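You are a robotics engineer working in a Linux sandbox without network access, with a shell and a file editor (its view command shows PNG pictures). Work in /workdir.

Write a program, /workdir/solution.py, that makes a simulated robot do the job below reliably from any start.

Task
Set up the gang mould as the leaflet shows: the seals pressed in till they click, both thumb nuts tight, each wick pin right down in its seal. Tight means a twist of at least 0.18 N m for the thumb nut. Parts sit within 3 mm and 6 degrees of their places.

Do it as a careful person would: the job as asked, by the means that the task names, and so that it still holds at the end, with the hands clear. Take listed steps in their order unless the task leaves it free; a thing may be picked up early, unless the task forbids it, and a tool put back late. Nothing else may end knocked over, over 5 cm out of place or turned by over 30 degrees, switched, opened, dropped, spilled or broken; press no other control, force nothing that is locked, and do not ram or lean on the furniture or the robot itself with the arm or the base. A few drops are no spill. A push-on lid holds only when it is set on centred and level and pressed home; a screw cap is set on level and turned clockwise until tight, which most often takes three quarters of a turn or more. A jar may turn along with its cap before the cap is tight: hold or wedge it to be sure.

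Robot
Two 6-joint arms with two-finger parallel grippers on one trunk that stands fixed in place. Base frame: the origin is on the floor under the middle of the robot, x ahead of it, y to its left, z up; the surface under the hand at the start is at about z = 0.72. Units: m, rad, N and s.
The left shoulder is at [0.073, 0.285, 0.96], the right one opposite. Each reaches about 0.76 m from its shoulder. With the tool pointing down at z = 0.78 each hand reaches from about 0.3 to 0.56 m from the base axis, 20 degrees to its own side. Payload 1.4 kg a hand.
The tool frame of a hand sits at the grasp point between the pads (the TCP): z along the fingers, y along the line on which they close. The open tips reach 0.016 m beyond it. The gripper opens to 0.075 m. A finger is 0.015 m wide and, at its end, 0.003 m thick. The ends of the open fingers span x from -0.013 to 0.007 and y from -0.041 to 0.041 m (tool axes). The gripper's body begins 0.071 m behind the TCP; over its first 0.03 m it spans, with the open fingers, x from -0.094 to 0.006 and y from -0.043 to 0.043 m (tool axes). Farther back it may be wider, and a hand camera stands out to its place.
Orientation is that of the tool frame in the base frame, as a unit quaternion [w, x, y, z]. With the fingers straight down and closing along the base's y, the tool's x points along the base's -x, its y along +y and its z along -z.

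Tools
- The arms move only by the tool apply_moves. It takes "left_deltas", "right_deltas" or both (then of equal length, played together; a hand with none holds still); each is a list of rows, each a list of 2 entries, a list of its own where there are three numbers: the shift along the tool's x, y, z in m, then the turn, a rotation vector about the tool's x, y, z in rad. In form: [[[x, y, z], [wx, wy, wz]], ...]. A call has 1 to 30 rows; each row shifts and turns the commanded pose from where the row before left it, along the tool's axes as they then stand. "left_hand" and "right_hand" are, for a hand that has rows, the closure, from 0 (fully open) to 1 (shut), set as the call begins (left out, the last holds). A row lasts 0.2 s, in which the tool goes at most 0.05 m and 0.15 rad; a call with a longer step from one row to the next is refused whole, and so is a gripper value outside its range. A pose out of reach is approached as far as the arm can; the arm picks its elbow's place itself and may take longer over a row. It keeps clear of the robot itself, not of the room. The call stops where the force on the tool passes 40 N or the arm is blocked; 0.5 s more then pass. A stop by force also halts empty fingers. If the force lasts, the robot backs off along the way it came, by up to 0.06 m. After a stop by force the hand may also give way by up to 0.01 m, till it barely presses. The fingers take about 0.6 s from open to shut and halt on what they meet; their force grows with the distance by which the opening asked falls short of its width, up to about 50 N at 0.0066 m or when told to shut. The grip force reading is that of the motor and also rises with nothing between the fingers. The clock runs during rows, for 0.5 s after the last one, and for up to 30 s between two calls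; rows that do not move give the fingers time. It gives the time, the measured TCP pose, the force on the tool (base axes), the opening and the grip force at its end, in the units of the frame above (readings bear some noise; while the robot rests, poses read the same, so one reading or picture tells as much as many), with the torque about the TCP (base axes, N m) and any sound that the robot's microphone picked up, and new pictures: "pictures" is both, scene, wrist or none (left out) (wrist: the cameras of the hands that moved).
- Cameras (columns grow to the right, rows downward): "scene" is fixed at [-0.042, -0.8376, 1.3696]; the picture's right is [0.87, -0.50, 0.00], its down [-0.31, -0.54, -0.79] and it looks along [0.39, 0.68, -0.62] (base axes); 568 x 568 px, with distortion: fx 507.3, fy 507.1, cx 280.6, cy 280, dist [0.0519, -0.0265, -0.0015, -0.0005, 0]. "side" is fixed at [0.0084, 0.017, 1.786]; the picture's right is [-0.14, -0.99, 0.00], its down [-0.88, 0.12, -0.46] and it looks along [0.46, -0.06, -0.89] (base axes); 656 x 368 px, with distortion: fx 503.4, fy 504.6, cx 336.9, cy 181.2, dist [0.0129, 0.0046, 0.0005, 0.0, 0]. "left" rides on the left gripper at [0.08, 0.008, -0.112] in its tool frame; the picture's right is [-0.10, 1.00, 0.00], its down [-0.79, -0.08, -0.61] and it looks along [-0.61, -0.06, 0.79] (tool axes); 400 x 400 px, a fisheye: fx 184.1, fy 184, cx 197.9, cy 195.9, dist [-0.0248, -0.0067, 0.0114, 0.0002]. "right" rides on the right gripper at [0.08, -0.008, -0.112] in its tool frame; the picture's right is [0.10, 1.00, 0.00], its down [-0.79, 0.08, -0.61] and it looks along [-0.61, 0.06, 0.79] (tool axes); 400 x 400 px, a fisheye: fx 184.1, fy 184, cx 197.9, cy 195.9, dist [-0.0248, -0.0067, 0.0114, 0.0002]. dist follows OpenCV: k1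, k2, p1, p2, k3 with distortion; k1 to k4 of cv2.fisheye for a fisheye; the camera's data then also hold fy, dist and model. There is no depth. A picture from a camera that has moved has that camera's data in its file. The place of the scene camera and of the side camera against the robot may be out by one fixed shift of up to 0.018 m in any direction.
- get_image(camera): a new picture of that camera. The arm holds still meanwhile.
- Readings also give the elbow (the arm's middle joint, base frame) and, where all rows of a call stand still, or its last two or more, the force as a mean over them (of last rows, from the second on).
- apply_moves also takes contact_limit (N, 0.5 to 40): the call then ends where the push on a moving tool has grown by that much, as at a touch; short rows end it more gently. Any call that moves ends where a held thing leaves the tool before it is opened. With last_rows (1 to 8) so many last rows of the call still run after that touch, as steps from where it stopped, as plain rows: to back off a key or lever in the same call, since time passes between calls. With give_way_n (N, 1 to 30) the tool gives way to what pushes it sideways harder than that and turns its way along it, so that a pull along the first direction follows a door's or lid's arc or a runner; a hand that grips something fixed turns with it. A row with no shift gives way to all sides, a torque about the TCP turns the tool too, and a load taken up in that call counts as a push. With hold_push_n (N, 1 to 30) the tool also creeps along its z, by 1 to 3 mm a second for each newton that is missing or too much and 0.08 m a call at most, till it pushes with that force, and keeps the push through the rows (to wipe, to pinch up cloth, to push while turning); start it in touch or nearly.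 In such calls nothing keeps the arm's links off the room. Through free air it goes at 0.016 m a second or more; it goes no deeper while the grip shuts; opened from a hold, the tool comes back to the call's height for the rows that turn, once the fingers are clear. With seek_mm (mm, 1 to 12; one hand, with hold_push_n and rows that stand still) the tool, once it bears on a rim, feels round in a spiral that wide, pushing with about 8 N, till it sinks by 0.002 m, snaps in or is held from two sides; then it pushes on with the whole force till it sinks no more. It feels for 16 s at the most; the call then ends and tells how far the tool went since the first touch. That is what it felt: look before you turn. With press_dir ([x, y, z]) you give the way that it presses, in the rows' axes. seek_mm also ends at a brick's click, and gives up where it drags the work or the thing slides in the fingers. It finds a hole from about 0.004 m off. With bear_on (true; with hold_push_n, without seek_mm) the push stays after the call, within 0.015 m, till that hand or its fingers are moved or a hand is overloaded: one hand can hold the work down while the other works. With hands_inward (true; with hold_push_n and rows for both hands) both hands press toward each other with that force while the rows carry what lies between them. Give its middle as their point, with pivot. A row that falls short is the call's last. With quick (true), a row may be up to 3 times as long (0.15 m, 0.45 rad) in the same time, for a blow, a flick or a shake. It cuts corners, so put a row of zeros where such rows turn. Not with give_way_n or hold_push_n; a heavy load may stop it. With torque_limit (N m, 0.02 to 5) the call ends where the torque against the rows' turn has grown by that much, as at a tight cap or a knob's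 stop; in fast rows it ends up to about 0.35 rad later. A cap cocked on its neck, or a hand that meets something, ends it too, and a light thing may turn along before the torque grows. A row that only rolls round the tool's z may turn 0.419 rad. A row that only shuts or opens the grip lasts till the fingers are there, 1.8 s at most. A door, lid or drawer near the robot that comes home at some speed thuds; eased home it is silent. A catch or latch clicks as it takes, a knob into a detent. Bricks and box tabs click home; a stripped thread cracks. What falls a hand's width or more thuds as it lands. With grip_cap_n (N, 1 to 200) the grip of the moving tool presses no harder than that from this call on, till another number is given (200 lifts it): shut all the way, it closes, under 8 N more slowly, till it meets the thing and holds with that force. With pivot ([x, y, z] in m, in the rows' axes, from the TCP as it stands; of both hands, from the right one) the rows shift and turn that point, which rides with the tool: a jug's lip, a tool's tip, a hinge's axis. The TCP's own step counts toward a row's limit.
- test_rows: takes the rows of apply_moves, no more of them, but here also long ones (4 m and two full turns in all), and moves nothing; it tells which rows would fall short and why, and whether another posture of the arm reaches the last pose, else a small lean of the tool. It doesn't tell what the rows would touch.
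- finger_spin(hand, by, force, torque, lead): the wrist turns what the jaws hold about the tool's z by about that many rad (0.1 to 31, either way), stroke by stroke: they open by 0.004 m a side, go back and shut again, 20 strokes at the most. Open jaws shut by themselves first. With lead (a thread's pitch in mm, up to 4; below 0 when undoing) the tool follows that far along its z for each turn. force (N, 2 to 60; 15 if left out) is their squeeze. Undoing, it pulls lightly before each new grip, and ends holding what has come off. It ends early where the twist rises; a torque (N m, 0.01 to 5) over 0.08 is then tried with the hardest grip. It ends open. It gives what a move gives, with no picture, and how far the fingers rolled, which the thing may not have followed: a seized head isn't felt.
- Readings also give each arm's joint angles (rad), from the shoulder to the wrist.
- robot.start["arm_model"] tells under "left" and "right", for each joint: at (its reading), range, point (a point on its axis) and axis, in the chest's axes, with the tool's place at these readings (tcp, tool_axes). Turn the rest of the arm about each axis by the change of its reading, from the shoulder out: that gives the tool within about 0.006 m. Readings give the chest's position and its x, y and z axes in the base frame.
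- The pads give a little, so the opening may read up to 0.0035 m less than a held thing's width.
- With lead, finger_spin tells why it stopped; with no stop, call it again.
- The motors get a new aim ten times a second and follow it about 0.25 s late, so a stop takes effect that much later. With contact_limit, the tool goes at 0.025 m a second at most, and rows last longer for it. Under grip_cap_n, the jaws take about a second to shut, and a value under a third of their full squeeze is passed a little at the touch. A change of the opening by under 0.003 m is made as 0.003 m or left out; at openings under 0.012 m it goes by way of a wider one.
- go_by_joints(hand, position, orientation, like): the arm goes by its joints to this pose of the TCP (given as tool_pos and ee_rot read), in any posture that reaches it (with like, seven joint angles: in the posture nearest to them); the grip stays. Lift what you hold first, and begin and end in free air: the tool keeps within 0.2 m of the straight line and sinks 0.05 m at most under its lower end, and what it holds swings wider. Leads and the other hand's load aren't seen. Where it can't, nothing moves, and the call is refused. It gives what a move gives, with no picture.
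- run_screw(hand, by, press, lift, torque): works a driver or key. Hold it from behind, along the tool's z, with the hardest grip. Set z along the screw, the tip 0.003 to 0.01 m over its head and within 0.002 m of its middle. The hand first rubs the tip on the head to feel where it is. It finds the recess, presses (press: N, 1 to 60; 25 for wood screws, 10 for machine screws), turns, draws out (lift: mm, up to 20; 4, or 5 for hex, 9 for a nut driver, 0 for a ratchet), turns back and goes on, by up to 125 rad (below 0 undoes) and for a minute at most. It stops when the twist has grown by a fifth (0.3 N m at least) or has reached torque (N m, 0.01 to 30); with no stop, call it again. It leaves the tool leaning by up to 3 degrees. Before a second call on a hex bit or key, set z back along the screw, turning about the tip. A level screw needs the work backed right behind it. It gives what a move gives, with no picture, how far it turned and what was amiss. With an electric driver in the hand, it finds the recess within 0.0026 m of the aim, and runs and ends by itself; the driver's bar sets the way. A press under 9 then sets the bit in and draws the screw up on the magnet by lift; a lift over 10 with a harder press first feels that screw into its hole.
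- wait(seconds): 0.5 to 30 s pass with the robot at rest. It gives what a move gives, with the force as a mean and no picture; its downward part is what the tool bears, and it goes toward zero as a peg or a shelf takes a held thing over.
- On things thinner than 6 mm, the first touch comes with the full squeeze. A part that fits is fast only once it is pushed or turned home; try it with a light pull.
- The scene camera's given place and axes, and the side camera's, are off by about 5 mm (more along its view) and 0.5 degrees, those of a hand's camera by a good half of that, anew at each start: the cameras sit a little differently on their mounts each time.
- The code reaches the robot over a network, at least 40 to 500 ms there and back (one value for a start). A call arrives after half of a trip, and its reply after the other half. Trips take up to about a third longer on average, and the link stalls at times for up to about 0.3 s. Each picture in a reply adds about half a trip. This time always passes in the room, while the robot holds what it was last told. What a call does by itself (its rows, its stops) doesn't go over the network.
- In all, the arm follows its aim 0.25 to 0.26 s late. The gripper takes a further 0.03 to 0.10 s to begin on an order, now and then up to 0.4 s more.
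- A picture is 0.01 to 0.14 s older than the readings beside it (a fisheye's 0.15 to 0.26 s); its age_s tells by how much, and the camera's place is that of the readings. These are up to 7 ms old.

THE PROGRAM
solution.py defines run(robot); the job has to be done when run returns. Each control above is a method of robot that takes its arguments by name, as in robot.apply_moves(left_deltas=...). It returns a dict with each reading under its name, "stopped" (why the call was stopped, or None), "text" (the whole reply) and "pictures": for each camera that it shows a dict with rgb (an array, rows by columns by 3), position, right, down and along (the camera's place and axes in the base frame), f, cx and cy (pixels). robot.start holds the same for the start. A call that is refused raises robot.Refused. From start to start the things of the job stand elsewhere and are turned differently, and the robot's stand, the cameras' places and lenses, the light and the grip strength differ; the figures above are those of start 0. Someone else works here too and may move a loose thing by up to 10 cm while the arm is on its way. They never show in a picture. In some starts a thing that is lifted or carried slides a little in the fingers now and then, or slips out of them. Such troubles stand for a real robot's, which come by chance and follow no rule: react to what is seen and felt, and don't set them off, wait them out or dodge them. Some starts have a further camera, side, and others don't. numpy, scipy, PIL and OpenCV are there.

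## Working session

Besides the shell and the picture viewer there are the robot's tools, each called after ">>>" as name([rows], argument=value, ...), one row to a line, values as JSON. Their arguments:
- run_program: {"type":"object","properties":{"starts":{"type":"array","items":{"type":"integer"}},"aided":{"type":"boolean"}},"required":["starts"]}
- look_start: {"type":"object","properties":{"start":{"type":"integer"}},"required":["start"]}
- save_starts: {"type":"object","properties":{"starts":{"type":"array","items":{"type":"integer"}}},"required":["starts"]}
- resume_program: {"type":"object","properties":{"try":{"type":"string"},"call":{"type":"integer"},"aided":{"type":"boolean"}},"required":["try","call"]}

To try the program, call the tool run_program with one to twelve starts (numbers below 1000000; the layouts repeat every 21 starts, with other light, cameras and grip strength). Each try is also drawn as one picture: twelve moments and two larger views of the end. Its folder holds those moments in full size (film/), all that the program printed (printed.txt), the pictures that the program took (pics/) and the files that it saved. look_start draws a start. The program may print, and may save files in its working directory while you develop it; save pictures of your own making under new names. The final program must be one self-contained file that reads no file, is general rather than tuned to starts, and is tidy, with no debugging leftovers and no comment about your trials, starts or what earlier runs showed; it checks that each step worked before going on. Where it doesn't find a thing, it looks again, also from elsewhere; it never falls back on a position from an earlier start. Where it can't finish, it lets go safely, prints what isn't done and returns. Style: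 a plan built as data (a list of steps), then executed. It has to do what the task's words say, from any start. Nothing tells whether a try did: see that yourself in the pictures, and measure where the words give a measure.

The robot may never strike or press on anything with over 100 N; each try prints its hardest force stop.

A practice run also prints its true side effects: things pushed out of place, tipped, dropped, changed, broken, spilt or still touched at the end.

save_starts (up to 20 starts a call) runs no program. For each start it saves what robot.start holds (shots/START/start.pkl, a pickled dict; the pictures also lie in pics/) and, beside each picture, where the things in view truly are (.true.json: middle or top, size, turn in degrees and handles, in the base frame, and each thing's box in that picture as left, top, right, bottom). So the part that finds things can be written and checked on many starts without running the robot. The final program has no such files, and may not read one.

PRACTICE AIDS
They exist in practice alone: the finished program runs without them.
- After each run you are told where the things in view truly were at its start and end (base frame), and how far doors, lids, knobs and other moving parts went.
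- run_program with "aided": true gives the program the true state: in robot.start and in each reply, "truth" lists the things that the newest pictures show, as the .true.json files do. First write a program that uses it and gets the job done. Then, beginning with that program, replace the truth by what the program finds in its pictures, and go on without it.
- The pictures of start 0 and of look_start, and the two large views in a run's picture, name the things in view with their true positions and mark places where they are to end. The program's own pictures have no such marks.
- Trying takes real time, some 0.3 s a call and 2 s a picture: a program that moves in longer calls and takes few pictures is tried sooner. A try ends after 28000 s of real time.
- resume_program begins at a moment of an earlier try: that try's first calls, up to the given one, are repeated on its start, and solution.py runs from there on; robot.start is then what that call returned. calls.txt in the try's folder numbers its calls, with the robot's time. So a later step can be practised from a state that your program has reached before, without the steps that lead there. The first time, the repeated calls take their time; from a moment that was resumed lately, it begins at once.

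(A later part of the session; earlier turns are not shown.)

```bash
cd /workdir && cat s/i_steps.py s/j_plan.py s/y_dev.py
```

```text
# ---------------------------------------------------------------- the steps of the job

NUT_GAP = NUTS.width + 0.012
TIGHT = 0.25  # twist beyond the wrist's own friction


class Job(Handler):
    """Seats each kind of part in its own way, and checks that it sits."""

    def lower(self, arm, goal, heights):
        """Works the held part down its seat, stop by stop."""
        for height in heights:
            tool = shift(height * Z) @ goal @ inv(arm.hold)
            arm.slide(tool, 0.03)
            for push in (2.0, 3.0, 4.0):
                arm.wiggle(arm.joints_for(tool), place_of(arm.hold), push, 0.5 * push)
                if self.height(arm, goal) < height + 0.003:
                    break
            else:
                raise Trouble(f"the {arm.part.kind.name} sticks on its way down")

    def check(self, arm, part, seat):
        """Looks whether a part that was let go sits in its seat."""
        part.pose, part.seated = seat, False
        view = self.look(arm)
        match = fit([view], [(part.kind.shape, seat)], spread(0.002, 0.002, 0.06, 1e-5), (4, 3, 2, 1.5, 1),
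                    blockers=self.others(part))
        note('  seen', part.kind.name, match.count, f2(match.support), mm(six_of(inv(seat) @ match.pose)))  #D
        part.seated = True

    def press_seal(self, y):
        seat = self.seat(SEALS, y)
        arm, goal = self.fetch(SEALS, seat)
        seal = arm.part
        self.enter(arm, shift(SEALS.entry * Z) @ goal, 0.0016)
        q = arm.q
        for force in (18, 22, 26, 30, 33):
            arm.press(q, place_of(arm.hold), force)
            self.height(arm, goal)  #D
            if "heard: snap" in arm.reading["text"]:
                break
        else:
            raise Trouble("the seal does not click")
        self.let_go(arm)
        self.check(arm, seal, seat)

    def stand_tube(self, y):
        seat = self.seat(TUBES, y)
        arm, goal = self.fetch(TUBES, seat)
        tube = arm.part
        self.enter(arm, shift(TUBES.entry * Z) @ goal, 0.0045)
        self.lower(arm, goal, [0])
        self.let_go(arm)
        self.check(arm, tube, seat)

    def lay_plate(self, y):
        seat = self.seat(PLATES, y)
        arm, goal = self.fetch(PLATES, seat)
        plate = arm.part
        self.travel(arm, shift(0.55 * place_of(self.rest - seat) * [1, 1, 0] + 0.06 * Z) @ goal @ inv(arm.hold))
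        self.measure_hold(arm)
        self.enter(arm, shift(PLATES.entry * Z) @ goal, 0.0045)
        self.lower(arm, goal, [0.02, 0.01, 0])
        self.let_go(arm)
        self.check(arm, plate, seat)

    def fasten_nut(self, y):
        seat = self.seat(NUTS, y)
        nut = self.seated_at(seat)
        if nut is None:
            arm, goal = self.fetch(NUTS, seat)
            nut = arm.part
            self.enter(arm, shift(NUTS.entry * Z) @ goal, 0.0045)
            self.lower(arm, goal, [0.015, 0.007])
            self.let_go(arm)
            nut.pose, nut.seated = seat, True
        self.check(self.tighten(nut), nut, seat)

    def widest_stroke(self, nut):
        """The arm that can best turn a nut, and its tool's poses over one clockwise stroke."""
        holds, options = grips(0.0145), []
        for arm in self.arms:
            costs = self.rate(arm, holds, nut.pose @ turn(2, YAWS), 0.004, NUT_GAP, self.obstacles(nut))
            for span in range(3, 15):
                worst = np.lib.stride_tricks.sliding_window_view(costs, span + 1, axis=1).max(-1)
                k, first = np.unravel_index(worst.argmin(), worst.shape)
                yaws = np.linspace(YAWS[first + span], YAWS[first], 4 * int(span / 1.7) + 5)
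                options.append((worst[k, first] + 8 / span, arm, nut.pose @ turn(2, yaws) @ inv(holds[k])))
        cost, arm, tools = min(options, key=lambda option: option[0])
        note('stroke', arm.side, f2(cost), len(tools), f2(np.arccos(-tools[0, 2, 2]) / DEG))  #D
        if cost == np.inf:
            raise Trouble("no hand can turn the nut")
        return arm, tools

    def twist(self, arm, q, wait, **options):
        """One stroke with the fingers shut, and the way back with them open; returns the readings at its end."""
        arm.closure = 1.0
        with suppress(Trouble):
            arm.play(np.vstack([q[:1]] * wait + [arm.pressing(q[1:], TIP, -Z)]), **options)
        reading, reached = arm.reading, norm(q - arm.aim).argmin()
        note('   twist', options, len(q), reading[arm.side + "_moment"][2], reached, mm(arm.opening))  #D
        arm.open_to(NUT_GAP)
        arm.play([arm.aim] * (3 if reading["stopped"] else 1) + list(q[reached::-1]), quick=True)
        return reading

    def holds_out(self, arm, q, force):
        """Whether the nut stops a slow stroke with the twist that it needs."""
        arm.grip(force)
        arm.send([STILL] * 2)
        return "torque grew" in (self.twist(arm, q, 0, torque_limit=TIGHT)["stopped"] or "")

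    def tighten(self, nut):
        """Runs a nut down its stud with quick strokes till it stops two firm ones; returns the arm that did it."""
        arm, tools = self.widest_stroke(nut)
        self.park(self.other(arm))
        arm.open_to(NUT_GAP)
        self.travel(arm, tools[0] @ shift(-BACK_OFF * Z))
        for _ in range(2):
            self.look(arm)
            arm.slide(tools[0])
        q, moments, force = arm.joints_for(tools), [], 30
        for number in range(1, 1400 // len(q)):
            reading = self.twist(arm, q[::4], 3, grip_cap_n=15, quick=True)
            moments.append(reading[arm.side + "_moment"][2])
            if reading["stopped"] or moments[-1] > np.median(moments) + 0.06 or number % 9 == 0:
                if self.holds_out(arm, q[:13], force) and self.holds_out(arm, q[:13], force):
                    arm.slide(arm.tool() @ shift(-BACK_OFF * Z))
                    return arm
                force += 3
        raise Trouble("the nut does not go tight")

    def set_cap(self, y):
        seat = self.seat(CAPS, y)
        try:
            arm, goal = self.fetch(CAPS, seat)
        except OutOfReach:
            self.drag_out(self.loose(CAPS)[0])
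            arm, goal = self.fetch(CAPS, seat)
        cap = arm.part
        self.enter(arm, shift(CAPS.entry * Z) @ goal, 0.004)
        self.lower(arm, goal, [0])
        self.let_go(arm)
        self.check(arm, cap, seat)

    def gauge_pin(self, arm):
        """Holds the pin over bare table in front of the rack, to see where its point is."""
        yaw = yaw_of(arm.tool() @ arm.hold)
        for spot in ([-0.12, -0.02, 0.05], [-0.15, -0.06, 0.06], [-0.11, -0.1, 0.045]):
            poses = standing(*carry(self.rack, spot), YAWS)
            costs = self.rate(arm, arm.hold[None], poses, 0, PINS.width, self.obstacles(arm.part))[0]
            self.travel(arm, poses[(costs + 0.3 * abs(YAWS - yaw)).argmin()] @ inv(arm.hold))
            if self.measure_hold(arm, with_point=True):
                return
        raise Trouble("the pin's point is not seen")

    def thread(self, arm, cap, yaw, depth):
        """Takes the held pin's point that deep into the hub of a cap."""
        self.locate(cap, self.hover(arm, standing(*carry(cap.pose, HUB_TOP * Z), yaw)))
        self.peck(arm, standing(*carry(cap.pose, HUB_TOP * Z), yaw), depth, 1.5 * MM)

    def push_pin(self, y):
        seat = self.seat(PINS, y)
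        cap = self.seated_at(self.seat(CAPS, y))
        arm, goal = self.fetch(PINS, seat)
        pin = arm.part
        self.gauge_pin(arm)
        self.thread(arm, cap, yaw_of(goal), 0.015)
        arm.go_on_down(shift(0.003 * Z) @ goal @ inv(arm.hold), 0.05)
        q = arm.joints_for(goal @ inv(arm.hold))
        for force in (8, 12, 16):
            arm.press(q, TIP, force)
            if self.height(arm, goal) < 0.0005 and force > 8:
                break
        self.let_go(arm)
        self.check(arm, pin, seat)

    def drag_out(self, cap):
        """Gets a cap from behind the pins: hooks it with one of them, drags it round the rack and puts the pin back."""
        x, y, _ = carry(inv(self.rack), place_of(cap.pose))
        corners = np.array([[x, y, 0], [min(x, 0.055), min(y, -0.14), 0], [-0.045, min(y, -0.15), 0]])
        way = carry(self.rack, np.vstack([np.linspace(a, b, 5)[:-1] for a, b in zip(corners, corners[1:])] + [corners[2]]))
        poses = standing(way[:, :1], way[:, 1:2], TABLE + 0.007, YAWS).reshape(-1, 4, 4)
        arm, options = self.arms[1], []
        for pin in self.loose(PINS):
            taking = self.taking(arm, PINS, pin.pose, self.obstacles(pin))
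            dragging = self.rate(arm, PINS.holds, poses, 0.027, PINS.width, self.obstacles(pin))
            dragging = dragging.reshape(-1, len(way), len(YAWS)).max(1)
            total = taking.min(1) + dragging.min(1)
            k = total.argmin()
            options.append((total[k], pin, PINS.holds[k], YAWS[taking[k].argmin()], YAWS[dragging[k].argmin()]))
        cost, pin, hold, taking_yaw, dragging_yaw = min(options, key=lambda option: option[0])
        note('drag', f2([cost, np.arccos(-hold[2, 2]) / DEG, taking_yaw / DEG, dragging_yaw / DEG]), mm(place_of(pin.pose)), mm(corners))  #D
        if cost == np.inf:
            raise Trouble("a cap is out of reach")
        hole = self.pick(arm, pin, hold, taking_yaw)
        self.gauge_pin(arm)
        self.thread(arm, cap, dragging_yaw, HUB_TOP - 0.007)
        for corner in carry(self.rack, corners[1:]):
            arm.slide(standing(*corner[:2], TABLE + 0.007, dragging_yaw) @ inv(arm.hold), 0.05)
        cap.pose = standing(*place_of(arm.tool() @ arm.hold)[:2])
        arm.slide(shift(0.03 * Z) @ arm.tool())
        self.gauge_pin(arm)
        self.rack_pin(arm, hole)

    def rack_pin(self, arm, hole):
        """Stands the held pin in its hole in the rack."""
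        pin = arm.part
        mouth = shift(0.037 * Z) @ hole
        self.hover(arm, mouth)
        for nudge in NUDGES:
            self.peck(arm, shift(nudge) @ mouth, 0.012)
            if self.height(arm, mouth) < -0.006:
                break
        else:
            raise Trouble("the pin does not go back into the rack")
        arm.go_on_down(hole @ inv(arm.hold), 0.04)
        self.height(arm, hole)  #D
        self.let_go(arm)
        pin.pose = hole

    def recover(self):
        """After a trouble: lifts what is still held clear, backs empty hands off, and looks again."""
        for arm in self.arms:
            arm.glide([arm.q])
            if arm.part and abs(arm.opening - arm.part.kind.width) < 0.006:
                top = self.base[2, 3] + arm.part.kind.seat + arm.part.kind.entry + 2 * HOVER
                arm.slide(shift(max(top - (arm.tool() @ arm.hold)[2, 3], 0) * Z) @ arm.tool(), 0.05)
                return
            if abs(arm.aim - posture(arm, *PARK)).max() > 0.1:
                arm.part, arm.weight = None, 0.0
                arm.open_to(arm.opening + 0.01)
                arm.send([STILL] * 2)
                arm.slide(arm.tool() @ shift(-BACK_OFF * Z))
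        self.look_again()

    def withdraw(self, arm):
        """Puts down what a hand still holds, and takes the hand out of the way."""
        if arm.part:
            kind = arm.part.kind
            spots = [self.rest] if kind is PLATES else self.free_spots()
            poses = np.concatenate([spot @ turn(2, kind.yaws) for spot in spots])
            costs = self.rate(arm, arm.hold[None], poses, kind.exit, kind.width + 0.008, self.obstacles(arm.part))
            self.set_down(arm, poses[costs.argmin()])
        self.park(arm)


# ---------------------------------------------------------------- the plan

@dataclass
class Step:
    text: str
    action: callable
    arguments: tuple = ()


def for_each(text, action, places):
    return [Step(text.format(number), action, (y,)) for number, y in enumerate(places, 1)]


PLAN = [
    Step("find the mould and its parts", Job.survey),
    Step("bring out the parts that stand behind the mould", Job.bring_out),
    *for_each("press seal {} in till it clicks", Job.press_seal, POCKETS),
    *for_each("stand tube {} on its seal", Job.stand_tube, POCKETS),
    *for_each("lay the clamp plate over the tubes", Job.lay_plate, [0]),
    *for_each("screw thumb nut {} tight", Job.fasten_nut, POSTS),
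    *for_each("set cap {} on its tube", Job.set_cap, POCKETS[::-1]),
    *for_each("push wick pin {} down into its seal", Job.push_pin, POCKETS[::-1]),
]
ATTEMPTS = 4


def perform(job, step):
    for attempt in range(ATTEMPTS):
        try:
            if attempt:
                job.recover()
            return step.action(job, *step.arguments)
        except Trouble as trouble:
            print(f"Could not yet {step.text}: {trouble}.")
            note('TROUBLE', job.robot.n, step.text, trouble)  #D
    raise Trouble(f"could not {step.text}")


def run(robot):
    job, todo = Job(robot), list(PLAN)
    old = resumed(robot)  #D
    if old: job, todo = old, PLAN[old.__dict__.get('done', 2 + sum(p.seated for p in old.parts)):]; job.__class__ = Job  #D
    try:
        while todo:
            perform(job, todo[0])
            todo.pop(0)
            job.done = len(PLAN) - len(todo); checkpoint(job, PLAN[job.done - 1].action.__name__)  #D
    except Trouble as trouble:
        print(f"Stopping: {trouble}. Not done: {'; '.join(step.text for step in todo)}.")
    for arm in job.arms:
        with suppress(Trouble):
            job.withdraw(arm)
# ---- development wrapper
import pickle, io, os, time, traceback
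LOG = []
def keep_view(v):
    with open('views.pk', 'ab') as f: pickle.dump(v, f)
def note(*a):
    with open('notes.txt', 'a') as f: print(*a, file=f)
def f2(v): return np.round(np.asarray(v, float), 2).tolist()
def mm(v): return np.round(np.asarray(v) * 1000, 1).tolist()
class Recorder:
    def __init__(s, robot): s.r = robot; s.start = robot.start; s.Refused = robot.Refused; s.n = 0; s.clock = robot.start['clock']; LOG.append(('start', {}, dict(robot.start)))
    def __getattr__(s, name):
        f = getattr(s.r, name)
        def call(**kw):
            r = f(**kw); s.n += 1; s.clock = r.get('clock', s.clock); LOG.append((name, kw, {k: v for k, v in r.items() if k != 'pictures'}))
            for line in r.get('text', '').split('\n'):
                if not line.startswith(('clock', 'stops so far', 'left_', 'right_', 'chest', 'left joints allow', 'right joints allow')) and line.strip(): note('   !', len(LOG) - 1, line[:260])
            return r
        return call
def _rebuild(name): return object.__new__(globals()[name])
class _P(pickle.Pickler):
    def persistent_id(s, o):
        if isinstance(o, Recorder): return ('robot',)
        if isinstance(o, type) and globals().get(o.__name__) is o and o.__module__ == Arm.__module__: return ('g', o.__name__)
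        if o is _rebuild: return ('g', '_rebuild')
        if type(o).__name__ in ('Shape', 'Kind'):
            for k, v in globals().items():
                if v is o: return ('g', k)
    def reducer_override(s, o):
        if type(o).__module__ == Arm.__module__ and globals().get(type(o).__name__) is type(o): return _rebuild, (type(o).__name__,), o.__dict__
        return NotImplemented
def dump(o, f):
    with open(f, 'wb') as h: _P(h).dump(o)
def undump(f, robot=None):
    class U(pickle.Unpickler):
        def persistent_load(s, i): return robot if i[0] == 'robot' else globals()[i[1]]
    return U(open(f, 'rb')).load()
def checkpoint(job, label):
    rec = job.robot; os.makedirs('ck', exist_ok=True)
    dump((rec.n, job), 'ck/%04d_%.2f_%s.pkl' % (rec.n, rec.clock, label.replace(' ', '-')))
    note('== ck', rec.n, 't', rec.clock, label)
def resumed(rec):
    if rec.start['clock'] == 0: return None
    import glob
    f = open('/workdir/ckpt/use.txt').read().split()
    f = min(f, key=lambda x: abs(float(os.path.basename(x).split('_')[1]) - rec.start['clock']))
    rec.n, job = undump(f, rec); note('resumed', f, rec.start['clock']); return job
def wrapped(main):
    def run(robot):
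        rec = Recorder(robot); t = time.time()
        try: main(rec)
        except BaseException: note(traceback.format_exc()); print(traceback.format_exc()[-900:])
        finally: pickle.dump(LOG, open("log.pkl", "wb")); note('real', round(time.time() - t), 'sim', rec.clock, 'calls', rec.n, 'cpu', round(time.process_time()))
    return run
```

```bash
cd /workdir && ls runs | tail -12; for d in runs/021_*; do tail -1 $d/notes.txt; done; cat tmp/ed.py; cat tmp/dry.py; cat tmp/core.py
```

```text
020_start31
020_start9
021_start63
021_start64
021_start67
021_start69
021_start70
021_start72
021_start75
021_start77
021_start79
021_start81
real 3687 sim 2777.7 calls 1083 cpu 89
real 1914 sim 1586.8 calls 663 cpu 66
real 1895 sim 1510.8 calls 674 cpu 64
real 1841 sim 1422.4 calls 631 cpu 60
real 746 sim 566.6 calls 270 cpu 32
real 1683 sim 1368.0 calls 651 cpu 60
real 1596 sim 1318.8 calls 670 cpu 62
real 1641 sim 1328.4 calls 652 cpu 57
real 1657 sim 1246.3 calls 609 cpu 56
real 1478 sim 1167.2 calls 589 cpu 56
def sub(f,a,b,n=1):
    f='/workdir/s/'+f; s=open(f).read(); assert s.count(a)>=1,(f,a); open(f,'w').write(s.replace(a,b) if n==0 else s.replace(a,b,n))
def between(f,a,b,new):
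    "replaces from the start of a up to (not including) b; b=None: to the end"
    f='/workdir/s/'+f; s=open(f).read(); i=s.index(a); j=len(s) if b is None else s.index(b,i+1); open(f,'w').write(s[:i]+new+s[j:])
# dry run of the plan on true layouts with an ideal arm and blind (always agreeing) vision: dry.py layout...
import sys,pickle,os,glob,json,time,numpy as np
src=open('/workdir/solution.py').read(); log=pickle.load(open('/workdir/runs/007_start9/log.pkl','rb')); D='/workdir/tmp/rp%s'%sys.argv[1]; os.makedirs(D,exist_ok=True); os.chdir(D)
exec(src)
def fit(views,things,cov,scales,frame=None,blockers=()): return Match(things[0][1] if frame is None else frame,cov.copy(),100,1.)
def sight(*a,**k): return None
def pull_to_rod_end(*a): return True
def keep_view(v): pass
def checkpoint(*a): pass
View.mask_hand=lambda *a:None
def note(*a):
    if not a[0].startswith(' '): OUT.append(a)
def truths(s):
    out={}
    for f in glob.glob('/workdir/shots/%d/pics/*.true.json'%(s%21)):
        for t in json.load(open(f))['things']: out[(t['name'],tuple(t['centre']))]=t
    return list(out.values())
class Fake:
    class Refused(Exception): pass
    n=0
    start=dict(log[36][2]); last=dict(start); pics={**log[35][2]['pictures'],**[e for e in log[1:] if 'left' in e[2].get('pictures',{})][0][2]['pictures']}
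    def __getattr__(s,name):
        def f(**kw):
            r=dict(s.last); r['stopped']=None; r['text']='heard: snap'; s.n+=1
            for h in SHOULDER:
                if h+'_deltas' in kw:
                    arm=sys._getframe(1).f_locals['self']; T=forward(h,arm.command); k=3 if kw.get('quick') else 1
                    for row in kw[h+'_deltas']: assert norm(row[0])<=.05*k and norm(row[1])<=.15*k,row
                    frames=[]; fr=sys._getframe(1)
                    while fr: frames.append(fr); fr=fr.f_back
                    names=[f.f_code.co_name for f in frames]
                    if names[1]=='play' and 'press' not in names:
                        T=forward(h,np.array(frames[2].f_locals['q'] if 'wiggle' in names else frames[1].f_locals['aims'][-1])); x,y,z,w=Rotation.from_matrix(T[:3,:3]).as_quat(); r[h+'_ee_rot']=[w,x,y,z]; r[h+'_tool_pos']=place_of(T)
                    r['pictures']=s.pics; r['clock']+=.2*len(kw[h+'_deltas'])+.5
                    if 'torque_limit' in kw: r['stopped']='the torque grew'
                    if arm.closure<1: r[h+'_gripper_width']=.075*(1-arm.closure)
                    elif 'grip' in names and 'pick' in names: r[h+'_gripper_width']=[f.f_locals['kind'].width for f in frames if 'kind' in f.f_locals][0]
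            s.last=r; return r
        return f
import signal
def alarm(*a): raise KeyError("timeout "+"".join(traceback.format_stack()[-7:-1]))
signal.signal(signal.SIGALRM,alarm)
for s in map(int,sys.argv[1:]):
    signal.alarm(70); np.random.seed(s)
    OUT=[]; t0=time.time(); robot=Fake(); job=Job(robot); T=truths(s); K={'tip seal':SEALS,'mould tube':TUBES,'centring cap':CAPS}
    for a in job.arms:
        a.errors=0*a.errors; a.aim=a.command=posture(a,*PARK); a.play([a.aim])
    p=[t for t in T if t['name']=='clamp plate'][0]['centre']; job.rest=standing(*p[:2],PLATE_REST); job.base=standing(p[0]+.135,p[1]); job.rack=job.base@shift([.085,-.3,0])
    job.leaflet=job.base@shift([.13 if s==0 else .105,0,0])@LEAFLET_LEAN
    job.parts=[Part(PLATES,job.rest)]+[Part(PINS,job.rack@shift([0,y,.004])) for y in RACK_HOLES]+[Part(K[t['name']],standing(*t['centre'][:2])) for t in T if t['name'] in K]
    for kind,n,side in ((SEALS,4,1),(TUBES,4,1),(CAPS,4,-1),(NUTS,2,-1)):
        while sum(q.kind is kind for q in job.parts)<n:
            xy=np.array([np.random.uniform(.28,.5),side*np.random.uniform(.2,.5)])
            if min(sh.distance(carry(inv(ps),[*xy,.73])) for sh,ps in job.obstacles())>.05: job.parts.append(Part(kind,standing(*xy)))
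    try:
        for step in PLAN[1:]: step.action(job,*step.arguments)
    except Exception as e: OUT.append(("FAIL",step.text,str(e),[f.name for f in traceback.extract_tb(e.__traceback__)][1:]))
    line_=[]
    for o in OUT:
        if o[0]=='move': line_.append('%s%s%.1f/%d%s'%(o[1][0],o[2][0].upper(),o[3][0],o[3][1],'' if o[5] is True else '>'))
        elif o[0]!='stroke': line_.append(str(o))
    print(s,round(robot.last['clock']),round(time.time()-t0),' '.join(line_),flush=True)
import glob,pickle,sys,os,json,time
for _f in sorted(glob.glob('/workdir/s/[a-x]_*.py')): exec(compile(open(_f).read(),_f,'exec'))
from PIL import Image
def note(*a): pass
def f2(v): return np.round(np.asarray(v, float), 2).tolist()
def mm(v): return np.round(np.asarray(v) * 1000, 1).tolist()
np.set_printoptions(precision=4,suppress=True,linewidth=200)
def save(a,f='/workdir/tmp/a.png'): Image.fromarray(np.clip(a,0,255).astype(np.uint8)).save(f)
def up(a,k): return cv2.resize(a,None,fx=k,fy=k,interpolation=cv2.INTER_CUBIC)
def tile(ims,cols):
    h=max(i.shape[0] for i in ims); w=max(i.shape[1] for i in ims); rows=(len(ims)+cols-1)//cols
    W=np.zeros((rows*h,cols*w,3),np.uint8)
    for k,i in enumerate(ims): W[k//cols*h:k//cols*h+i.shape[0],k%cols*w:k%cols*w+i.shape[1]]=i
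    return W
def read_q(r,side):
    w,x,y,z=r[side+'_ee_rot']; T=shift(r[side+'_tool_pos']); T[:3,:3]=Rotation.from_quat([x,y,z,w]).as_matrix(); return inverse(side,T)
def views_of(run,skip=1):
    out=[];last={}
    for e in pickle.load(open(run+'/log.pkl','rb'))[:]:
        r=e[2]; last={**last,**r}
        if skip: skip-=1; continue
        for n,p in r.get('pictures',{}).items():
            if n in SHOULDER: out.append(View(p,n,read_q(last,n),last[n+'_gripper_width']))
    return out
def pinhole(v,target,half,n=400,things=(),blockers=(),upv=Z):
    "upright pinhole crop around a point, with model edges drawn"
    z=np.array(target,float)-v.eye; d=norm(z); z/=d; x=np.cross(z,upv); x/=norm(x); y=np.cross(z,x)
    t=half/d*np.linspace(-1,1,n)
    im=np.clip(cv2.remap(v.rgb,v.project(v.eye+z+t[None,:,None]*x+t[:,None,None]*y).astype(np.float32),None,cv2.INTER_LANCZOS4),0,255)
    for shape,pose in things:
        P=visible_edges(v,shape,pose,blockers)[0]-v.eye
        for u in (np.c_[P@x,P@y]/(P@z)[:,None]/(half/d)+1)*(n-1)/2:
            if np.all(abs(u)<1e4): cv2.circle(im,(int(round(u[0]*16)),int(round(u[1]*16))),14,(0,255,255),-1,cv2.LINE_AA,4)
    return im
def loadv(run):
    D,plate,base=pickle.load(open(run+'/views.pkl','rb')); V=[]
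    for d in D: v=object.__new__(View); v.__dict__=d; V.append(v)
    return V,plate,base
def truths(s):
    out={}
    for f in glob.glob('/workdir/shots/%d/pics/*.true.json'%(s%21)):
        T=json.load(open(f)); T=T['things'] if isinstance(T,dict) else T
        for t in T: out[(t['name'],tuple(t['centre']))]=t
    return list(out.values())
def gauge(s,plate):
    t=[t for t in truths(s) if t['name']=='clamp plate'][0]
    return plate@inv(standing(*t['centre'][:2],PLATE_REST,(t['yaw']+90)*DEG))
def loadd(run):
    out={}
    if os.path.exists(run+'/dev.pkl'): rows=pickle.load(open(run+'/dev.pkl','rb'))
    else:
        rows=[]; f=open(run+'/views.pk','rb')
        while f.peek(1):
            r=pickle.load(f)
            for k in ('rgb','clear'): r[1][k]=cv2.imdecode(r[1][k],-1)
            rows.append(r)
    for n,d,mount,parts,base in rows:
        v=object.__new__(View); v.__dict__=d; v.mount=mount; v.parts=parts; v.base=base; v.tool=v.pose@inv(mount); out[n]=v
    return out
SH=dict(seal=SEAL,tube=TUBE,nut=NUT,cap=CAP,pin=PIN,plate=PLATE)
def nearest(v,name):
    tip=carry(v.tool,TIP); return min([p for n,p in v.parts if n==name],key=lambda p:norm(place_of(p)[:2]-tip[:2]))
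```

```bash
cd /workdir && awk '/move pin/{f=1} f' runs/021_start64/notes.txt | cut -c1-170 | head -70
```

```text
move pin right [1.59, 40.0, -10.0, 49.97] [497.5, -353.5, 724.0] True
   look 560 None
   rod -5.0 [0.37, 0.01, 0.17]
   locate pin 78 0.96 [-4.6, -3.6, -1.5]
   look 562 None
   rod -2.5 [0.42, 0.02, 0.18]
   locate pin 78 0.87 [1.1, 0.1, -0.2]
   settle 4 [0.8, -0.3, -1.6]
   gripped 11.8 35.6
   look 570 None
   hold 82 [0.99] [-0.0, -0.2, 0.0, -0.7, 0.0, 0.6] 11.8
   look 572 (190, 0.84, [-0.0, 0.5, 1.7])
   hold 82 [0.84] [-0.1, 0.0, -0.0, 1.8, 0.0, -1.5] 11.8
   rod -2.0 [0.3, 0.02, 0.07]
   look 575 (219, 0.54, [-1.6, 1.7, -1.9])
   hold 82 [0.77] [-0.0, 0.2, 0.0, -0.3, 0.0, 0.2] 11.8
   locate cap 71 0.55 [1.8, 2.3, -3.1]
   over [0.4, -1.3, 6.6] [-5.1, 4.3, -1.9]
   press 8 0.0 60.8 185.1 [-0.49, -0.55, 1.0]
   at [-3.6, -1.9, -2.9] [9.2, 1.9] [0.4, 0.3, 8.2] 11.8
   press 12 0.4 66.9 179.8 [-0.49, -0.55, 1.0]
   at [-0.6, 1.2, -3.3] [2.9, -5.2] [-0.1, 1.3, 9.9] 11.8
   let go 20.0 [13.6, 12.7, 12.0, 11.4, 10.9, 10.6]
   look 584 (335, 0.55, [0.3, -0.6, 1.4])
  seen pin 28 0.82 [0.2, 0.4, -1.0, -34.4, 30.3, 0.0]
== ck 584 t 1419.6 push_pin
move pin right [1.08, 30.0, 0.0, 39.97] [496.0, -262.7, 724.0] True
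   look 586 (126, 0.9, [-0.2, 1.5, 1.7])
   rod -2.5 [0.27, 0.02, 0.23]
   locate pin 78 0.96 [1.7, -0.5, -2.7]
   look 588 (59, 0.88, [0.2, 0.3, 0.1])
   rod -1.0 [0.3, 0.03, 0.21]
   locate pin 78 0.9 [-0.4, 0.5, 0.6]
   settle 4 [0.2, -1.0, -1.0]
   gripped 11.8 39.3
   look 596 (73, 0.92, [-0.2, -0.1, 0.4])
   hold 82 [0.98] [-0.1, 0.1, -0.3, -2.3, 0.0, 1.3] 11.8
   look 598 (476, 0.79, [-0.3, 1.9, 0.0])
   hold 82 [0.85] [0.0, 0.2, -0.1, 3.2, -0.0, -1.9] 11.8
   rod 0.0 [0.21, 0.02, 0.06]
   look 601 (377, 0.53, [-2.0, 0.9, -1.3])
   hold 82 [0.85] [0.0, 0.0, -0.1, -2.1, 0.0, 1.1] 11.8
   locate cap 72 0.6 [2.0, -0.1, -1.8]
   over [-0.2, 1.2, 5.9] [0.1, -1.0, -2.5]
   press 8 0.0 45.8 141.4 [-0.37, -0.34, 1.0]
   at [-1.2, -0.4, -3.9] [2.2, -4.1] [-1.7, -0.4, 8.4] 11.8
   press 12 0.0 68.0 212.1 [-0.37, -0.34, 1.0]
   at [-1.9, -0.8, -4.7] [3.8, -3.0] [0.9, 0.4, 12.3] 11.8
   let go 20.0 [10.5, 10.5, 9.7, 8.9, 8.2, 7.6]
   look 610 (391, 0.64, [0.7, 0.3, 0.5])
  seen pin 26 0.81 [0.0, 0.1, -1.7, 4.1, 3.1, 0.0]
== ck 610 t 1474.5 push_pin
move pin right [0.73, 25.0, 0.0, 39.97] [496.9, -306.9, 724.0] True
   look 612 (97, 0.9, [0.7, 1.8, 1.2])
   rod -0.5 [0.26, 0.05, 0.35]
   locate pin 76 0.87 [0.2, -0.7, -0.7]
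   look 614 (58, 0.98, [0.1, 0.2, 0.2])
   rod -1.0 [0.23, 0.04, 0.45]
   locate pin 78 0.67 [-0.1, 0.5, -0.4]
   settle 4 [2.3, 0.2, 0.7]
   gripped 11.8 39.6
   look 622 (63, 0.95, [-0.4, -0.3, 0.1])
   hold 82 [0.98] [-0.2, -0.1, -0.4, 5.0, -0.0, -2.4] 11.8
   look 624 (444, 0.8, [-0.5, 1.8, 0.1])
   hold 82 [0.84] [-0.0, -0.0, -0.0, -0.3, 0.0, 0.2] 11.8
   rod -1.0 [0.2, 0.02, 0.07]
   look 627 (382, 0.54, [-1.2, 1.3, -2.0])
   hold 82 [0.77] [0.0, -0.1, 0.1, -5.9, 0.0, 2.6] 11.8
   locate cap 72 0.56 [0.4, 0.6, -1.8]
   over [-0.4, -1.0, 4.5] [0.0, 5.5, 0.4]
```

```bash
cd /workdir && grep -h TROUBLE runs/0[12]*/notes.txt | cut -d' ' -f3- | sed 's/[0-9]//g' | cut -c1-150 | sort | uniq -c | sort -rn | head -30; echo; grep -h heard runs/021*/notes.txt | cut -d' ' -f6- | sort | uniq -c; echo; grep -h '^   !' runs/021*/notes.txt | cut -d' ' -f6- | sed 's/[-0-9.]\+/N/g' | cut -c1-200 | sort | uniq -c | sort -rn | head -30
```

```text
      9 push wick pin  down into its seal the pin's point is not seen
      8 stand tube  on its seal the tube does not go into its place
      6 screw thumb nut  tight the nut does not go tight
      4 push wick pin  down into its seal the right arm stopped: stopped in row  (right hand): the arm was blocked; the commanded pose is now the measured one
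      4 press seal  in till it clicks the seal is not where it was
      4 lay the clamp plate over the tubes the plate does not go into its place
      3 push wick pin  down into its seal the pin is not seen in the hand
      3 press seal  in till it clicks the left arm refused: row  steps farther than a row can; nothing moved
      2 set cap  on its tube the cap is not where it was
      2 press seal  in till it clicks the seal is not seen in the hand
      2 press seal  in till it clicks the fingers missed the seal
      1 screw thumb nut  tight the nut is not where it was
      1 press seal  in till it clicks the left arm stopped: stopped in row  (left hand): the held thing left the tool; the commanded pose is now the measured 

      1 heard: pop
     38 heard: snap
      2 heard: thud
      1 heard: thud, thud

     38 heard: snap
     18 stopped in row N (right hand): the torque grew by the amount asked; the commanded pose is now the measured one
     16 stopped in row N (left hand): the torque grew by the amount asked; the commanded pose is now the measured one
      9 stopped in row N (left hand): the held thing left the tool; the commanded pose is now the measured one
      4 stopped in row N (right hand): the arm was blocked; the commanded pose is now the measured one
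      3 stopped in row N (right hand): the held thing left the tool; the commanded pose is now the measured one
      2 heard: thud
      1 heard: thud, thud
      1 heard: pop
```

```bash
cd /workdir && grep -n TROUBLE runs/021*/notes.txt | cut -c1-200; awk '/move seal/{n++} n>=3' runs/021_start70/notes.txt | cut -c1-150 | head -60
```

```text
runs/021_start63/notes.txt:41:TROUBLE 59 press seal 1 in till it clicks the fingers missed the seal
runs/021_start63/notes.txt:78:TROUBLE 99 press seal 1 in till it clicks the seal is not where it was
runs/021_start63/notes.txt:145:TROUBLE 167 press seal 2 in till it clicks the fingers missed the seal
runs/021_start63/notes.txt:544:TROUBLE 681 screw thumb nut 2 tight the nut does not go tight
runs/021_start63/notes.txt:612:TROUBLE 820 screw thumb nut 2 tight the nut does not go tight
runs/021_start63/notes.txt:676:TROUBLE 951 screw thumb nut 2 tight the nut does not go tight
runs/021_start63/notes.txt:740:TROUBLE 1082 screw thumb nut 2 tight the nut does not go tight
runs/021_start64/notes.txt:37:TROUBLE 57 press seal 1 in till it clicks the seal is not where it was
runs/021_start67/notes.txt:356:TROUBLE 451 set cap 3 on its tube the cap is not where it was
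runs/021_start67/notes.txt:516:TROUBLE 639 push wick pin 3 down into its seal the right arm stopped: stopped in row 6 (right hand): the arm was blocked; the commanded pose is now the measured one
runs/021_start67/notes.txt:526:TROUBLE 648 push wick pin 3 down into its seal the pin's point is not seen
runs/021_start67/notes.txt:536:TROUBLE 657 push wick pin 3 down into its seal the pin's point is not seen
runs/021_start67/notes.txt:546:TROUBLE 666 push wick pin 3 down into its seal the pin's point is not seen
runs/021_start70/notes.txt:85:TROUBLE 95 press seal 3 in till it clicks the left arm stopped: stopped in row 6 (left hand): the held thing left the tool; the commanded pose is now the measured one
runs/021_start70/notes.txt:166:TROUBLE 178 press seal 3 in till it clicks the left arm refused: row 1 steps farther than a row can; nothing moved
runs/021_start70/notes.txt:206:TROUBLE 220 press seal 3 in till it clicks the left arm refused: row 1 steps farther than a row can; nothing moved
runs/021_start70/notes.txt:246:TROUBLE 262 press seal 3 in till it clicks the left arm refused: row 1 steps farther than a row can; nothing moved
runs/021_start72/notes.txt:517:TROUBLE 616 push wick pin 4 down into its seal the right arm stopped: stopped in row 13 (right hand): the arm was blocked; the commanded pose is now the measured one
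runs/021_start72/notes.txt:527:TROUBLE 625 push wick pin 4 down into its seal the pin's point is not seen
runs/021_start72/notes.txt:537:TROUBLE 634 push wick pin 4 down into its seal the pin's point is not seen
runs/021_start72/notes.txt:547:TROUBLE 643 push wick pin 4 down into its seal the pin's point is not seen
runs/021_start75/notes.txt:323:TROUBLE 408 set cap 1 on its tube the cap is not where it was
runs/021_start75/notes.txt:524:TROUBLE 641 push wick pin 4 down into its seal the right arm stopped: stopped in row 12 (right hand): the arm was blocked; the commanded pose is now the measured one
runs/021_start75/notes.txt:534:TROUBLE 650 push wick pin 4 down into its seal the pin's point is not seen
runs/021_start75/notes.txt:544:TROUBLE 659 push wick pin 4 down into its seal the pin's point is not seen
runs/021_start75/notes.txt:554:TROUBLE 668 push wick pin 4 down into its seal the pin's point is not seen
runs/021_start77/notes.txt:525:TROUBLE 629 push wick pin 1 down into its seal the right arm stopped: stopped in row 7 (right hand): the arm was blocked; the commanded pose is now the measured one
runs/021_start77/notes.txt:528:TROUBLE 634 push wick pin 1 down into its seal the pin is not seen in the hand
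runs/021_start77/notes.txt:531:TROUBLE 639 push wick pin 1 down into its seal the pin is not seen in the hand
runs/021_start77/notes.txt:534:TROUBLE 644 push wick pin 1 down into its seal the pin is not seen in the hand
move seal left [0.99, 30.0, 10.0, -42.07] [408.4, 331.1, 720.0] True
   look 84 None
   locate seal 61 0.9 [1.3, 0.1, -2.9]
   look 86 None
   locate seal 61 0.95 [-0.8, 1.3, 0.9]
   settle 1 [-0.9, -0.6, -0.7]
   gripped 28.1 12.6
   look 91 None
   hold 44 [0.7, 0.95, 0.84, 0.66] [-0.4, 0.1, 0.6, -1.2, -6.1, 0.6] 28.1
   look 94 (238, 0.93, [-1.1, 0.6, 1.0])
   hold 45 [0.87, 0.76, 0.62, 0.49] [0.9, -0.1, 0.6, 0.4, -10.3, -0.2] 29.2
   ! 95 stopped in row 6 (left hand): the held thing left the tool; the commanded pose is now the measured one
TROUBLE 95 press seal 3 in till it clicks the left arm stopped: stopped in row 6 (left hand): the held thing left the tool; the commanded pose is now 
   look 101 (311, 0.94, [1.0, -2.1, -0.1])
   look 103 None
   look 105 (315, 0.93, [-0.2, -0.4, 0.1])
   look 107 (249, 0.97, [-0.5, 0.7, -1.3])
   look 109 (321, 0.95, [0.2, 1.1, -0.6])
   look 111 (252, 0.94, [-0.9, 0.8, -0.8])
   look 113 (288, 0.98, [-0.6, -1.3, 0.1])
   look 115 (204, 0.97, [-0.1, -0.3, 0.7])
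   look 118 (306, 0.96, [1.4, -0.7, -0.6])
   look 120 (204, 1.0, [-0.6, 1.1, -0.2])
   look 122 (300, 0.99, [-0.7, -0.9, -1.3])
   look 124 (293, 0.96, [-1.2, -0.5, -0.4])
   look 126 (224, 1.0, [0.3, -1.1, -0.8])
   look 128 (314, 0.97, [0.1, 0.4, 0.5])
   look 130 (249, 0.98, [-1.3, 2.2, 0.1])
   look 132 (324, 0.97, [-0.7, 0.2, 0.6])
  found tube [516.0, 112.0] [516.3, 110.7] 1968 0.79
  found tube [516.0, 212.0] [517.1, 211.9] 1764 0.8
  found tube [734.0, 168.0] [734.8, 166.3] 1544 0.67
  found tube [344.0, 180.0] [342.7, 179.8] 1466 0.77
  found tube [578.0, -414.0] [579.9, -414.8] 904 0.28
  found tube [580.0, -470.0] [583.0, -469.2] 599 0.38
  found seal [468.0, -208.0] [466.1, -206.2] 140 0.18
  found seal [470.0, -154.0] [467.5, -152.9] 218 0.12
  found seal [472.0, -100.0] [470.9, -99.8] 951 0.24
  found seal [316.0, 248.0] [316.5, 248.7] 497 0.61
  found cap [418.0, -522.0] [420.2, -527.9] 450 0.79
  found cap [274.0, -440.0] [272.9, -443.7] 370 0.76
  found cap [386.0, -386.0] [387.1, -384.4] 638 0.8
  found cap [670.0, -420.0] [673.4, -420.1] 537 0.41
  found cap [660.0, -184.0] [659.7, -186.6] 938 0.25
  found nut [476.0, -338.0] [476.8, -340.5] 714 0.73
  found nut [398.0, -322.0] [397.3, -324.5] 749 0.81
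  found nut [424.0, -534.0] [420.3, -528.6] 204 0.55
  found nut [272.0, -452.0] [273.9, -444.8] 170 0.56
move seal left [1.09, 30.0, -60.0, -42.07] [316.5, 248.7, 720.0] True
   look 135 (45, 0.98, [1.3, -0.1, 1.2])
   locate seal 61 0.84 [1.3, -2.4, -0.1]
   look 137 None
   locate seal 61 0.95 [-0.4, 0.6, 0.9]
   settle 0 [-0.2, -0.5, -0.6]
   gripped 28.6 10.9
   look 141 None
   hold 46 [0.73, 0.93, 0.8, 0.57] [-0.1, 0.1, 0.3, -0.1, -5.4, 0.1] 28.6
   look 144 (244, 0.93, [0.2, 1.0, 1.7])
   hold 46 [0.51, 0.59, 0.57, 0.35] [-0.1, -0.2, 0.3, 0.8, 0.5, -0.4] 28.6
   over [-1.1, 0.4, 14.8] [3.2, -0.0, 5.2]
```

```bash
cd /workdir && grep -B2 -A3 'held thing left' runs/021*/notes.txt | cut -c10-190 | head -90; grep -B3 -A3 'heard: \(thud\|pop\)' runs/021*/notes.txt | cut -c10-190
```

```text
start63/notes.txt-   twist {'grip_cap_n': 15, 'quick': True} 10 0.11 9 28.6
start63/notes.txt-   twist {'grip_cap_n': 15, 'quick': True} 10 0.08 9 29.4
start63/notes.txt:   ! 468 stopped in row 12 (right hand): the held thing left the tool; the commanded pose is now the measured one
start63/notes.txt-   twist {'grip_cap_n': 15, 'quick': True} 10 0.05 8 0.0
start63/notes.txt-   ! 472 stopped in row 4 (right hand): the torque grew by the amount asked; the commanded pose is now the measured one
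start63/notes.txt-   twist {'torque_limit': 0.25} 13 -0.01 3 28.3

start63/notes.txt-   twist {'grip_cap_n': 15, 'quick': True} 10 0.06 9 7.3
start63/notes.txt-   twist {'grip_cap_n': 15, 'quick': True} 10 0.12 9 7.6
start63/notes.txt:   ! 610 stopped in row 6 (left hand): the held thing left the tool; the commanded pose is now the measured one
start63/notes.txt-   twist {'grip_cap_n': 15, 'quick': True} 10 0.02 3 0.0
start63/notes.txt-   twist {'torque_limit': 0.25} 13 0.09 12 7.3
start63/notes.txt-   twist {'grip_cap_n': 15, 'quick': True} 10 0.09 9 7.3

start63/notes.txt-   twist {'grip_cap_n': 15, 'quick': True} 10 0.08 9 7.3
start63/notes.txt-   twist {'torque_limit': 0.25} 13 0.1 12 7.3
start63/notes.txt:   ! 656 stopped in row 7 (left hand): the held thing left the tool; the commanded pose is now the measured one
start63/notes.txt-   twist {'grip_cap_n': 15, 'quick': True} 10 0.0 3 0.0
start63/notes.txt-   twist {'torque_limit': 0.25} 13 0.1 12 0.0
start63/notes.txt-   twist {'grip_cap_n': 15, 'quick': True} 10 0.08 9 0.0

start63/notes.txt-   twist {'grip_cap_n': 15, 'quick': True} 10 0.06 9 7.3
start63/notes.txt-   twist {'grip_cap_n': 15, 'quick': True} 10 0.1 9 7.6
start63/notes.txt:   ! 739 stopped in row 8 (left hand): the held thing left the tool; the commanded pose is now the measured one
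start63/notes.txt-   twist {'grip_cap_n': 15, 'quick': True} 10 -0.08 3 0.0
start63/notes.txt-   twist {'torque_limit': 0.25} 13 0.15 12 7.3
start63/notes.txt-   twist {'grip_cap_n': 15, 'quick': True} 10 0.06 9 7.3

start63/notes.txt-   twist {'grip_cap_n': 15, 'quick': True} 10 0.06 9 7.6
start63/notes.txt-   twist {'grip_cap_n': 15, 'quick': True} 10 0.08 9 7.3
start63/notes.txt:   ! 805 stopped in row 6 (left hand): the held thing left the tool; the commanded pose is now the measured one
start63/notes.txt-   twist {'grip_cap_n': 15, 'quick': True} 10 0.02 3 0.0
start63/notes.txt-   twist {'torque_limit': 0.25} 13 0.13 12 7.3
start63/notes.txt-   twist {'grip_cap_n': 15, 'quick': True} 10 0.09 9 7.3

start64/notes.txt-   twist {'grip_cap_n': 15, 'quick': True} 10 0.11 9 28.9
start64/notes.txt-   twist {'grip_cap_n': 15, 'quick': True} 10 0.1 9 29.3
start64/notes.txt:   ! 448 stopped in row 12 (left hand): the held thing left the tool; the commanded pose is now the measured one
start64/notes.txt-   twist {'grip_cap_n': 15, 'quick': True} 10 0.01 8 0.0
start64/notes.txt-   ! 452 stopped in row 3 (left hand): the torque grew by the amount asked; the commanded pose is now the measured one
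start64/notes.txt-   twist {'torque_limit': 0.25} 13 -0.04 1 28.5

start70/notes.txt-   look 94 (238, 0.93, [-1.1, 0.6, 1.0])
start70/notes.txt-   hold 45 [0.87, 0.76, 0.62, 0.49] [0.9, -0.1, 0.6, 0.4, -10.3, -0.2] 29.2
start70/notes.txt:   ! 95 stopped in row 6 (left hand): the held thing left the tool; the commanded pose is now the measured one
start70/notes.txt:TROUBLE 95 press seal 3 in till it clicks the left arm stopped: stopped in row 6 (left hand): the held thing left the tool; the commanded pose is now the measured 
start70/notes.txt-   look 101 (311, 0.94, [1.0, -2.1, -0.1])
start70/notes.txt-   look 103 None
start70/notes.txt-   look 105 (315, 0.93, [-0.2, -0.4, 0.1])

start72/notes.txt-   twist {'grip_cap_n': 15, 'quick': True} 10 0.1 9 28.8
start72/notes.txt-   twist {'grip_cap_n': 15, 'quick': True} 10 0.09 9 29.5
start72/notes.txt:   ! 385 stopped in row 12 (left hand): the held thing left the tool; the commanded pose is now the measured one
start72/notes.txt-   twist {'grip_cap_n': 15, 'quick': True} 10 0.03 9 0.2
start72/notes.txt-   ! 389 stopped in row 3 (left hand): the torque grew by the amount asked; the commanded pose is now the measured one
start72/notes.txt-   twist {'torque_limit': 0.25} 13 -0.05 1 28.3

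start77/notes.txt-   twist {'grip_cap_n': 15, 'quick': True} 9 0.09 8 29.0
start77/notes.txt-   twist {'grip_cap_n': 15, 'quick': True} 9 0.01 8 28.6
start77/notes.txt:   ! 428 stopped in row 11 (left hand): the held thing left the tool; the commanded pose is now the measured one
start77/notes.txt-   twist {'grip_cap_n': 15, 'quick': True} 9 -0.02 8 0.0
start77/notes.txt-   ! 432 stopped in row 3 (left hand): the torque grew by the amount asked; the commanded pose is now the measured one
start77/notes.txt-   twist {'torque_limit': 0.25} 13 0.05 2 26.6

start79/notes.txt-   twist {'grip_cap_n': 15, 'quick': True} 10 0.1 9 28.7
start79/notes.txt-   twist {'grip_cap_n': 15, 'quick': True} 10 0.14 9 29.1
start79/notes.txt:   ! 321 stopped in row 12 (right hand): the held thing left the tool; the commanded pose is now the measured one
start79/notes.txt-   twist {'torque_limit': 0.25} 13 -0.05 12 0.0
start79/notes.txt:   ! 323 stopped in row 10 (right hand): the held thing left the tool; the commanded pose is now the measured one
start79/notes.txt-   twist {'grip_cap_n': 15, 'quick': True} 10 0.01 6 0.0
start79/notes.txt-   ! 327 stopped in row 3 (right hand): the torque grew by the amount asked; the commanded pose is now the measured one
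start79/notes.txt-   twist {'torque_limit': 0.25} 13 0.04 0 28.5

start81/notes.txt-   twist {'grip_cap_n': 15, 'quick': True} 10 0.1 9 28.6
start81/notes.txt-   twist {'grip_cap_n': 15, 'quick': True} 10 0.06 9 28.6
start81/notes.txt:   ! 386 stopped in row 12 (left hand): the held thing left the tool; the commanded pose is now the measured one
start81/notes.txt-   twist {'grip_cap_n': 15, 'quick': True} 10 0.09 9 7.0
start81/notes.txt-   ! 390 stopped in row 3 (left hand): the torque grew by the amount asked; the commanded pose is now the measured one
start81/notes.txt-   twist {'torque_limit': 0.25} 13 -0.04 1 28.3
start63/notes.txt-   look 578 (252, 0.85, [-0.7, 1.5, 0.6])
start63/notes.txt-   look 580 (240, 0.84, [-0.8, -1.9, -0.0])
start63/notes.txt-   twist {'grip_cap_n': 15, 'quick': True} 10 0.09 9 7.3
start63/notes.txt:   ! 583 heard: thud
start63/notes.txt-   twist {'grip_cap_n': 15, 'quick': True} 10 0.07 9 7.3
start63/notes.txt-   twist {'grip_cap_n': 15, 'quick': True} 10 0.05 9 7.3
start63/notes.txt-   twist {'grip_cap_n': 15, 'quick': True} 10 0.06 9 7.3

start67/notes.txt-   hold 83 [0.6] [-1.7, 0.2, -2.5, -20.2, 0.0, 14.3] 11.8
start67/notes.txt-   press 1.5 0.0 10.8 33.1 [-0.24, -0.39, 1.0]
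start67/notes.txt-   let go 20.0 [50.0, 50.0, 50.0, 50.0, 50.0, 50.0]
start67/notes.txt:   ! 672 heard: thud, thud
start67/notes.txt-real 1895 sim 1510.8 calls 674 cpu 64

start69/notes.txt-   at [12.2, 15.5, 15.9] [-41.5, -46.2] [-5.0, -4.9, 13.6] 11.8
start69/notes.txt-   press 16 0.6 85.1 199.5 [-0.7, -0.63, 1.0]
start69/notes.txt-   at [12.2, 16.0, 15.4] [-41.2, -46.8] [-6.3, -5.8, 18.5] 11.8
start69/notes.txt:   ! 553 heard: pop
start69/notes.txt-   let go 20.0 [24.8, 24.2, 23.6, 23.2, 22.8, 22.5]
start69/notes.txt-   look 556 (369, 0.73, [0.7, -0.5, -0.4])
start69/notes.txt-  seen pin 28 0.39 [0.6, -0.1, -0.3, -37.0, 31.1, 0.0]

start72/notes.txt-   hold 84 [0.57] [-0.1, 0.7, -0.2, -21.9, 0.0, 10.1] 11.8
start72/notes.txt-   press 1.5 0.0 5.2 17.7 [-0.24, -0.02, 1.0]
start72/notes.txt-   let go 20.0 [50.0, 50.0, 50.0, 50.0, 50.0, 50.0]
start72/notes.txt:   ! 649 heard: thud
start72/notes.txt-real 1683 sim 1368.0 calls 651 cpu 60
```

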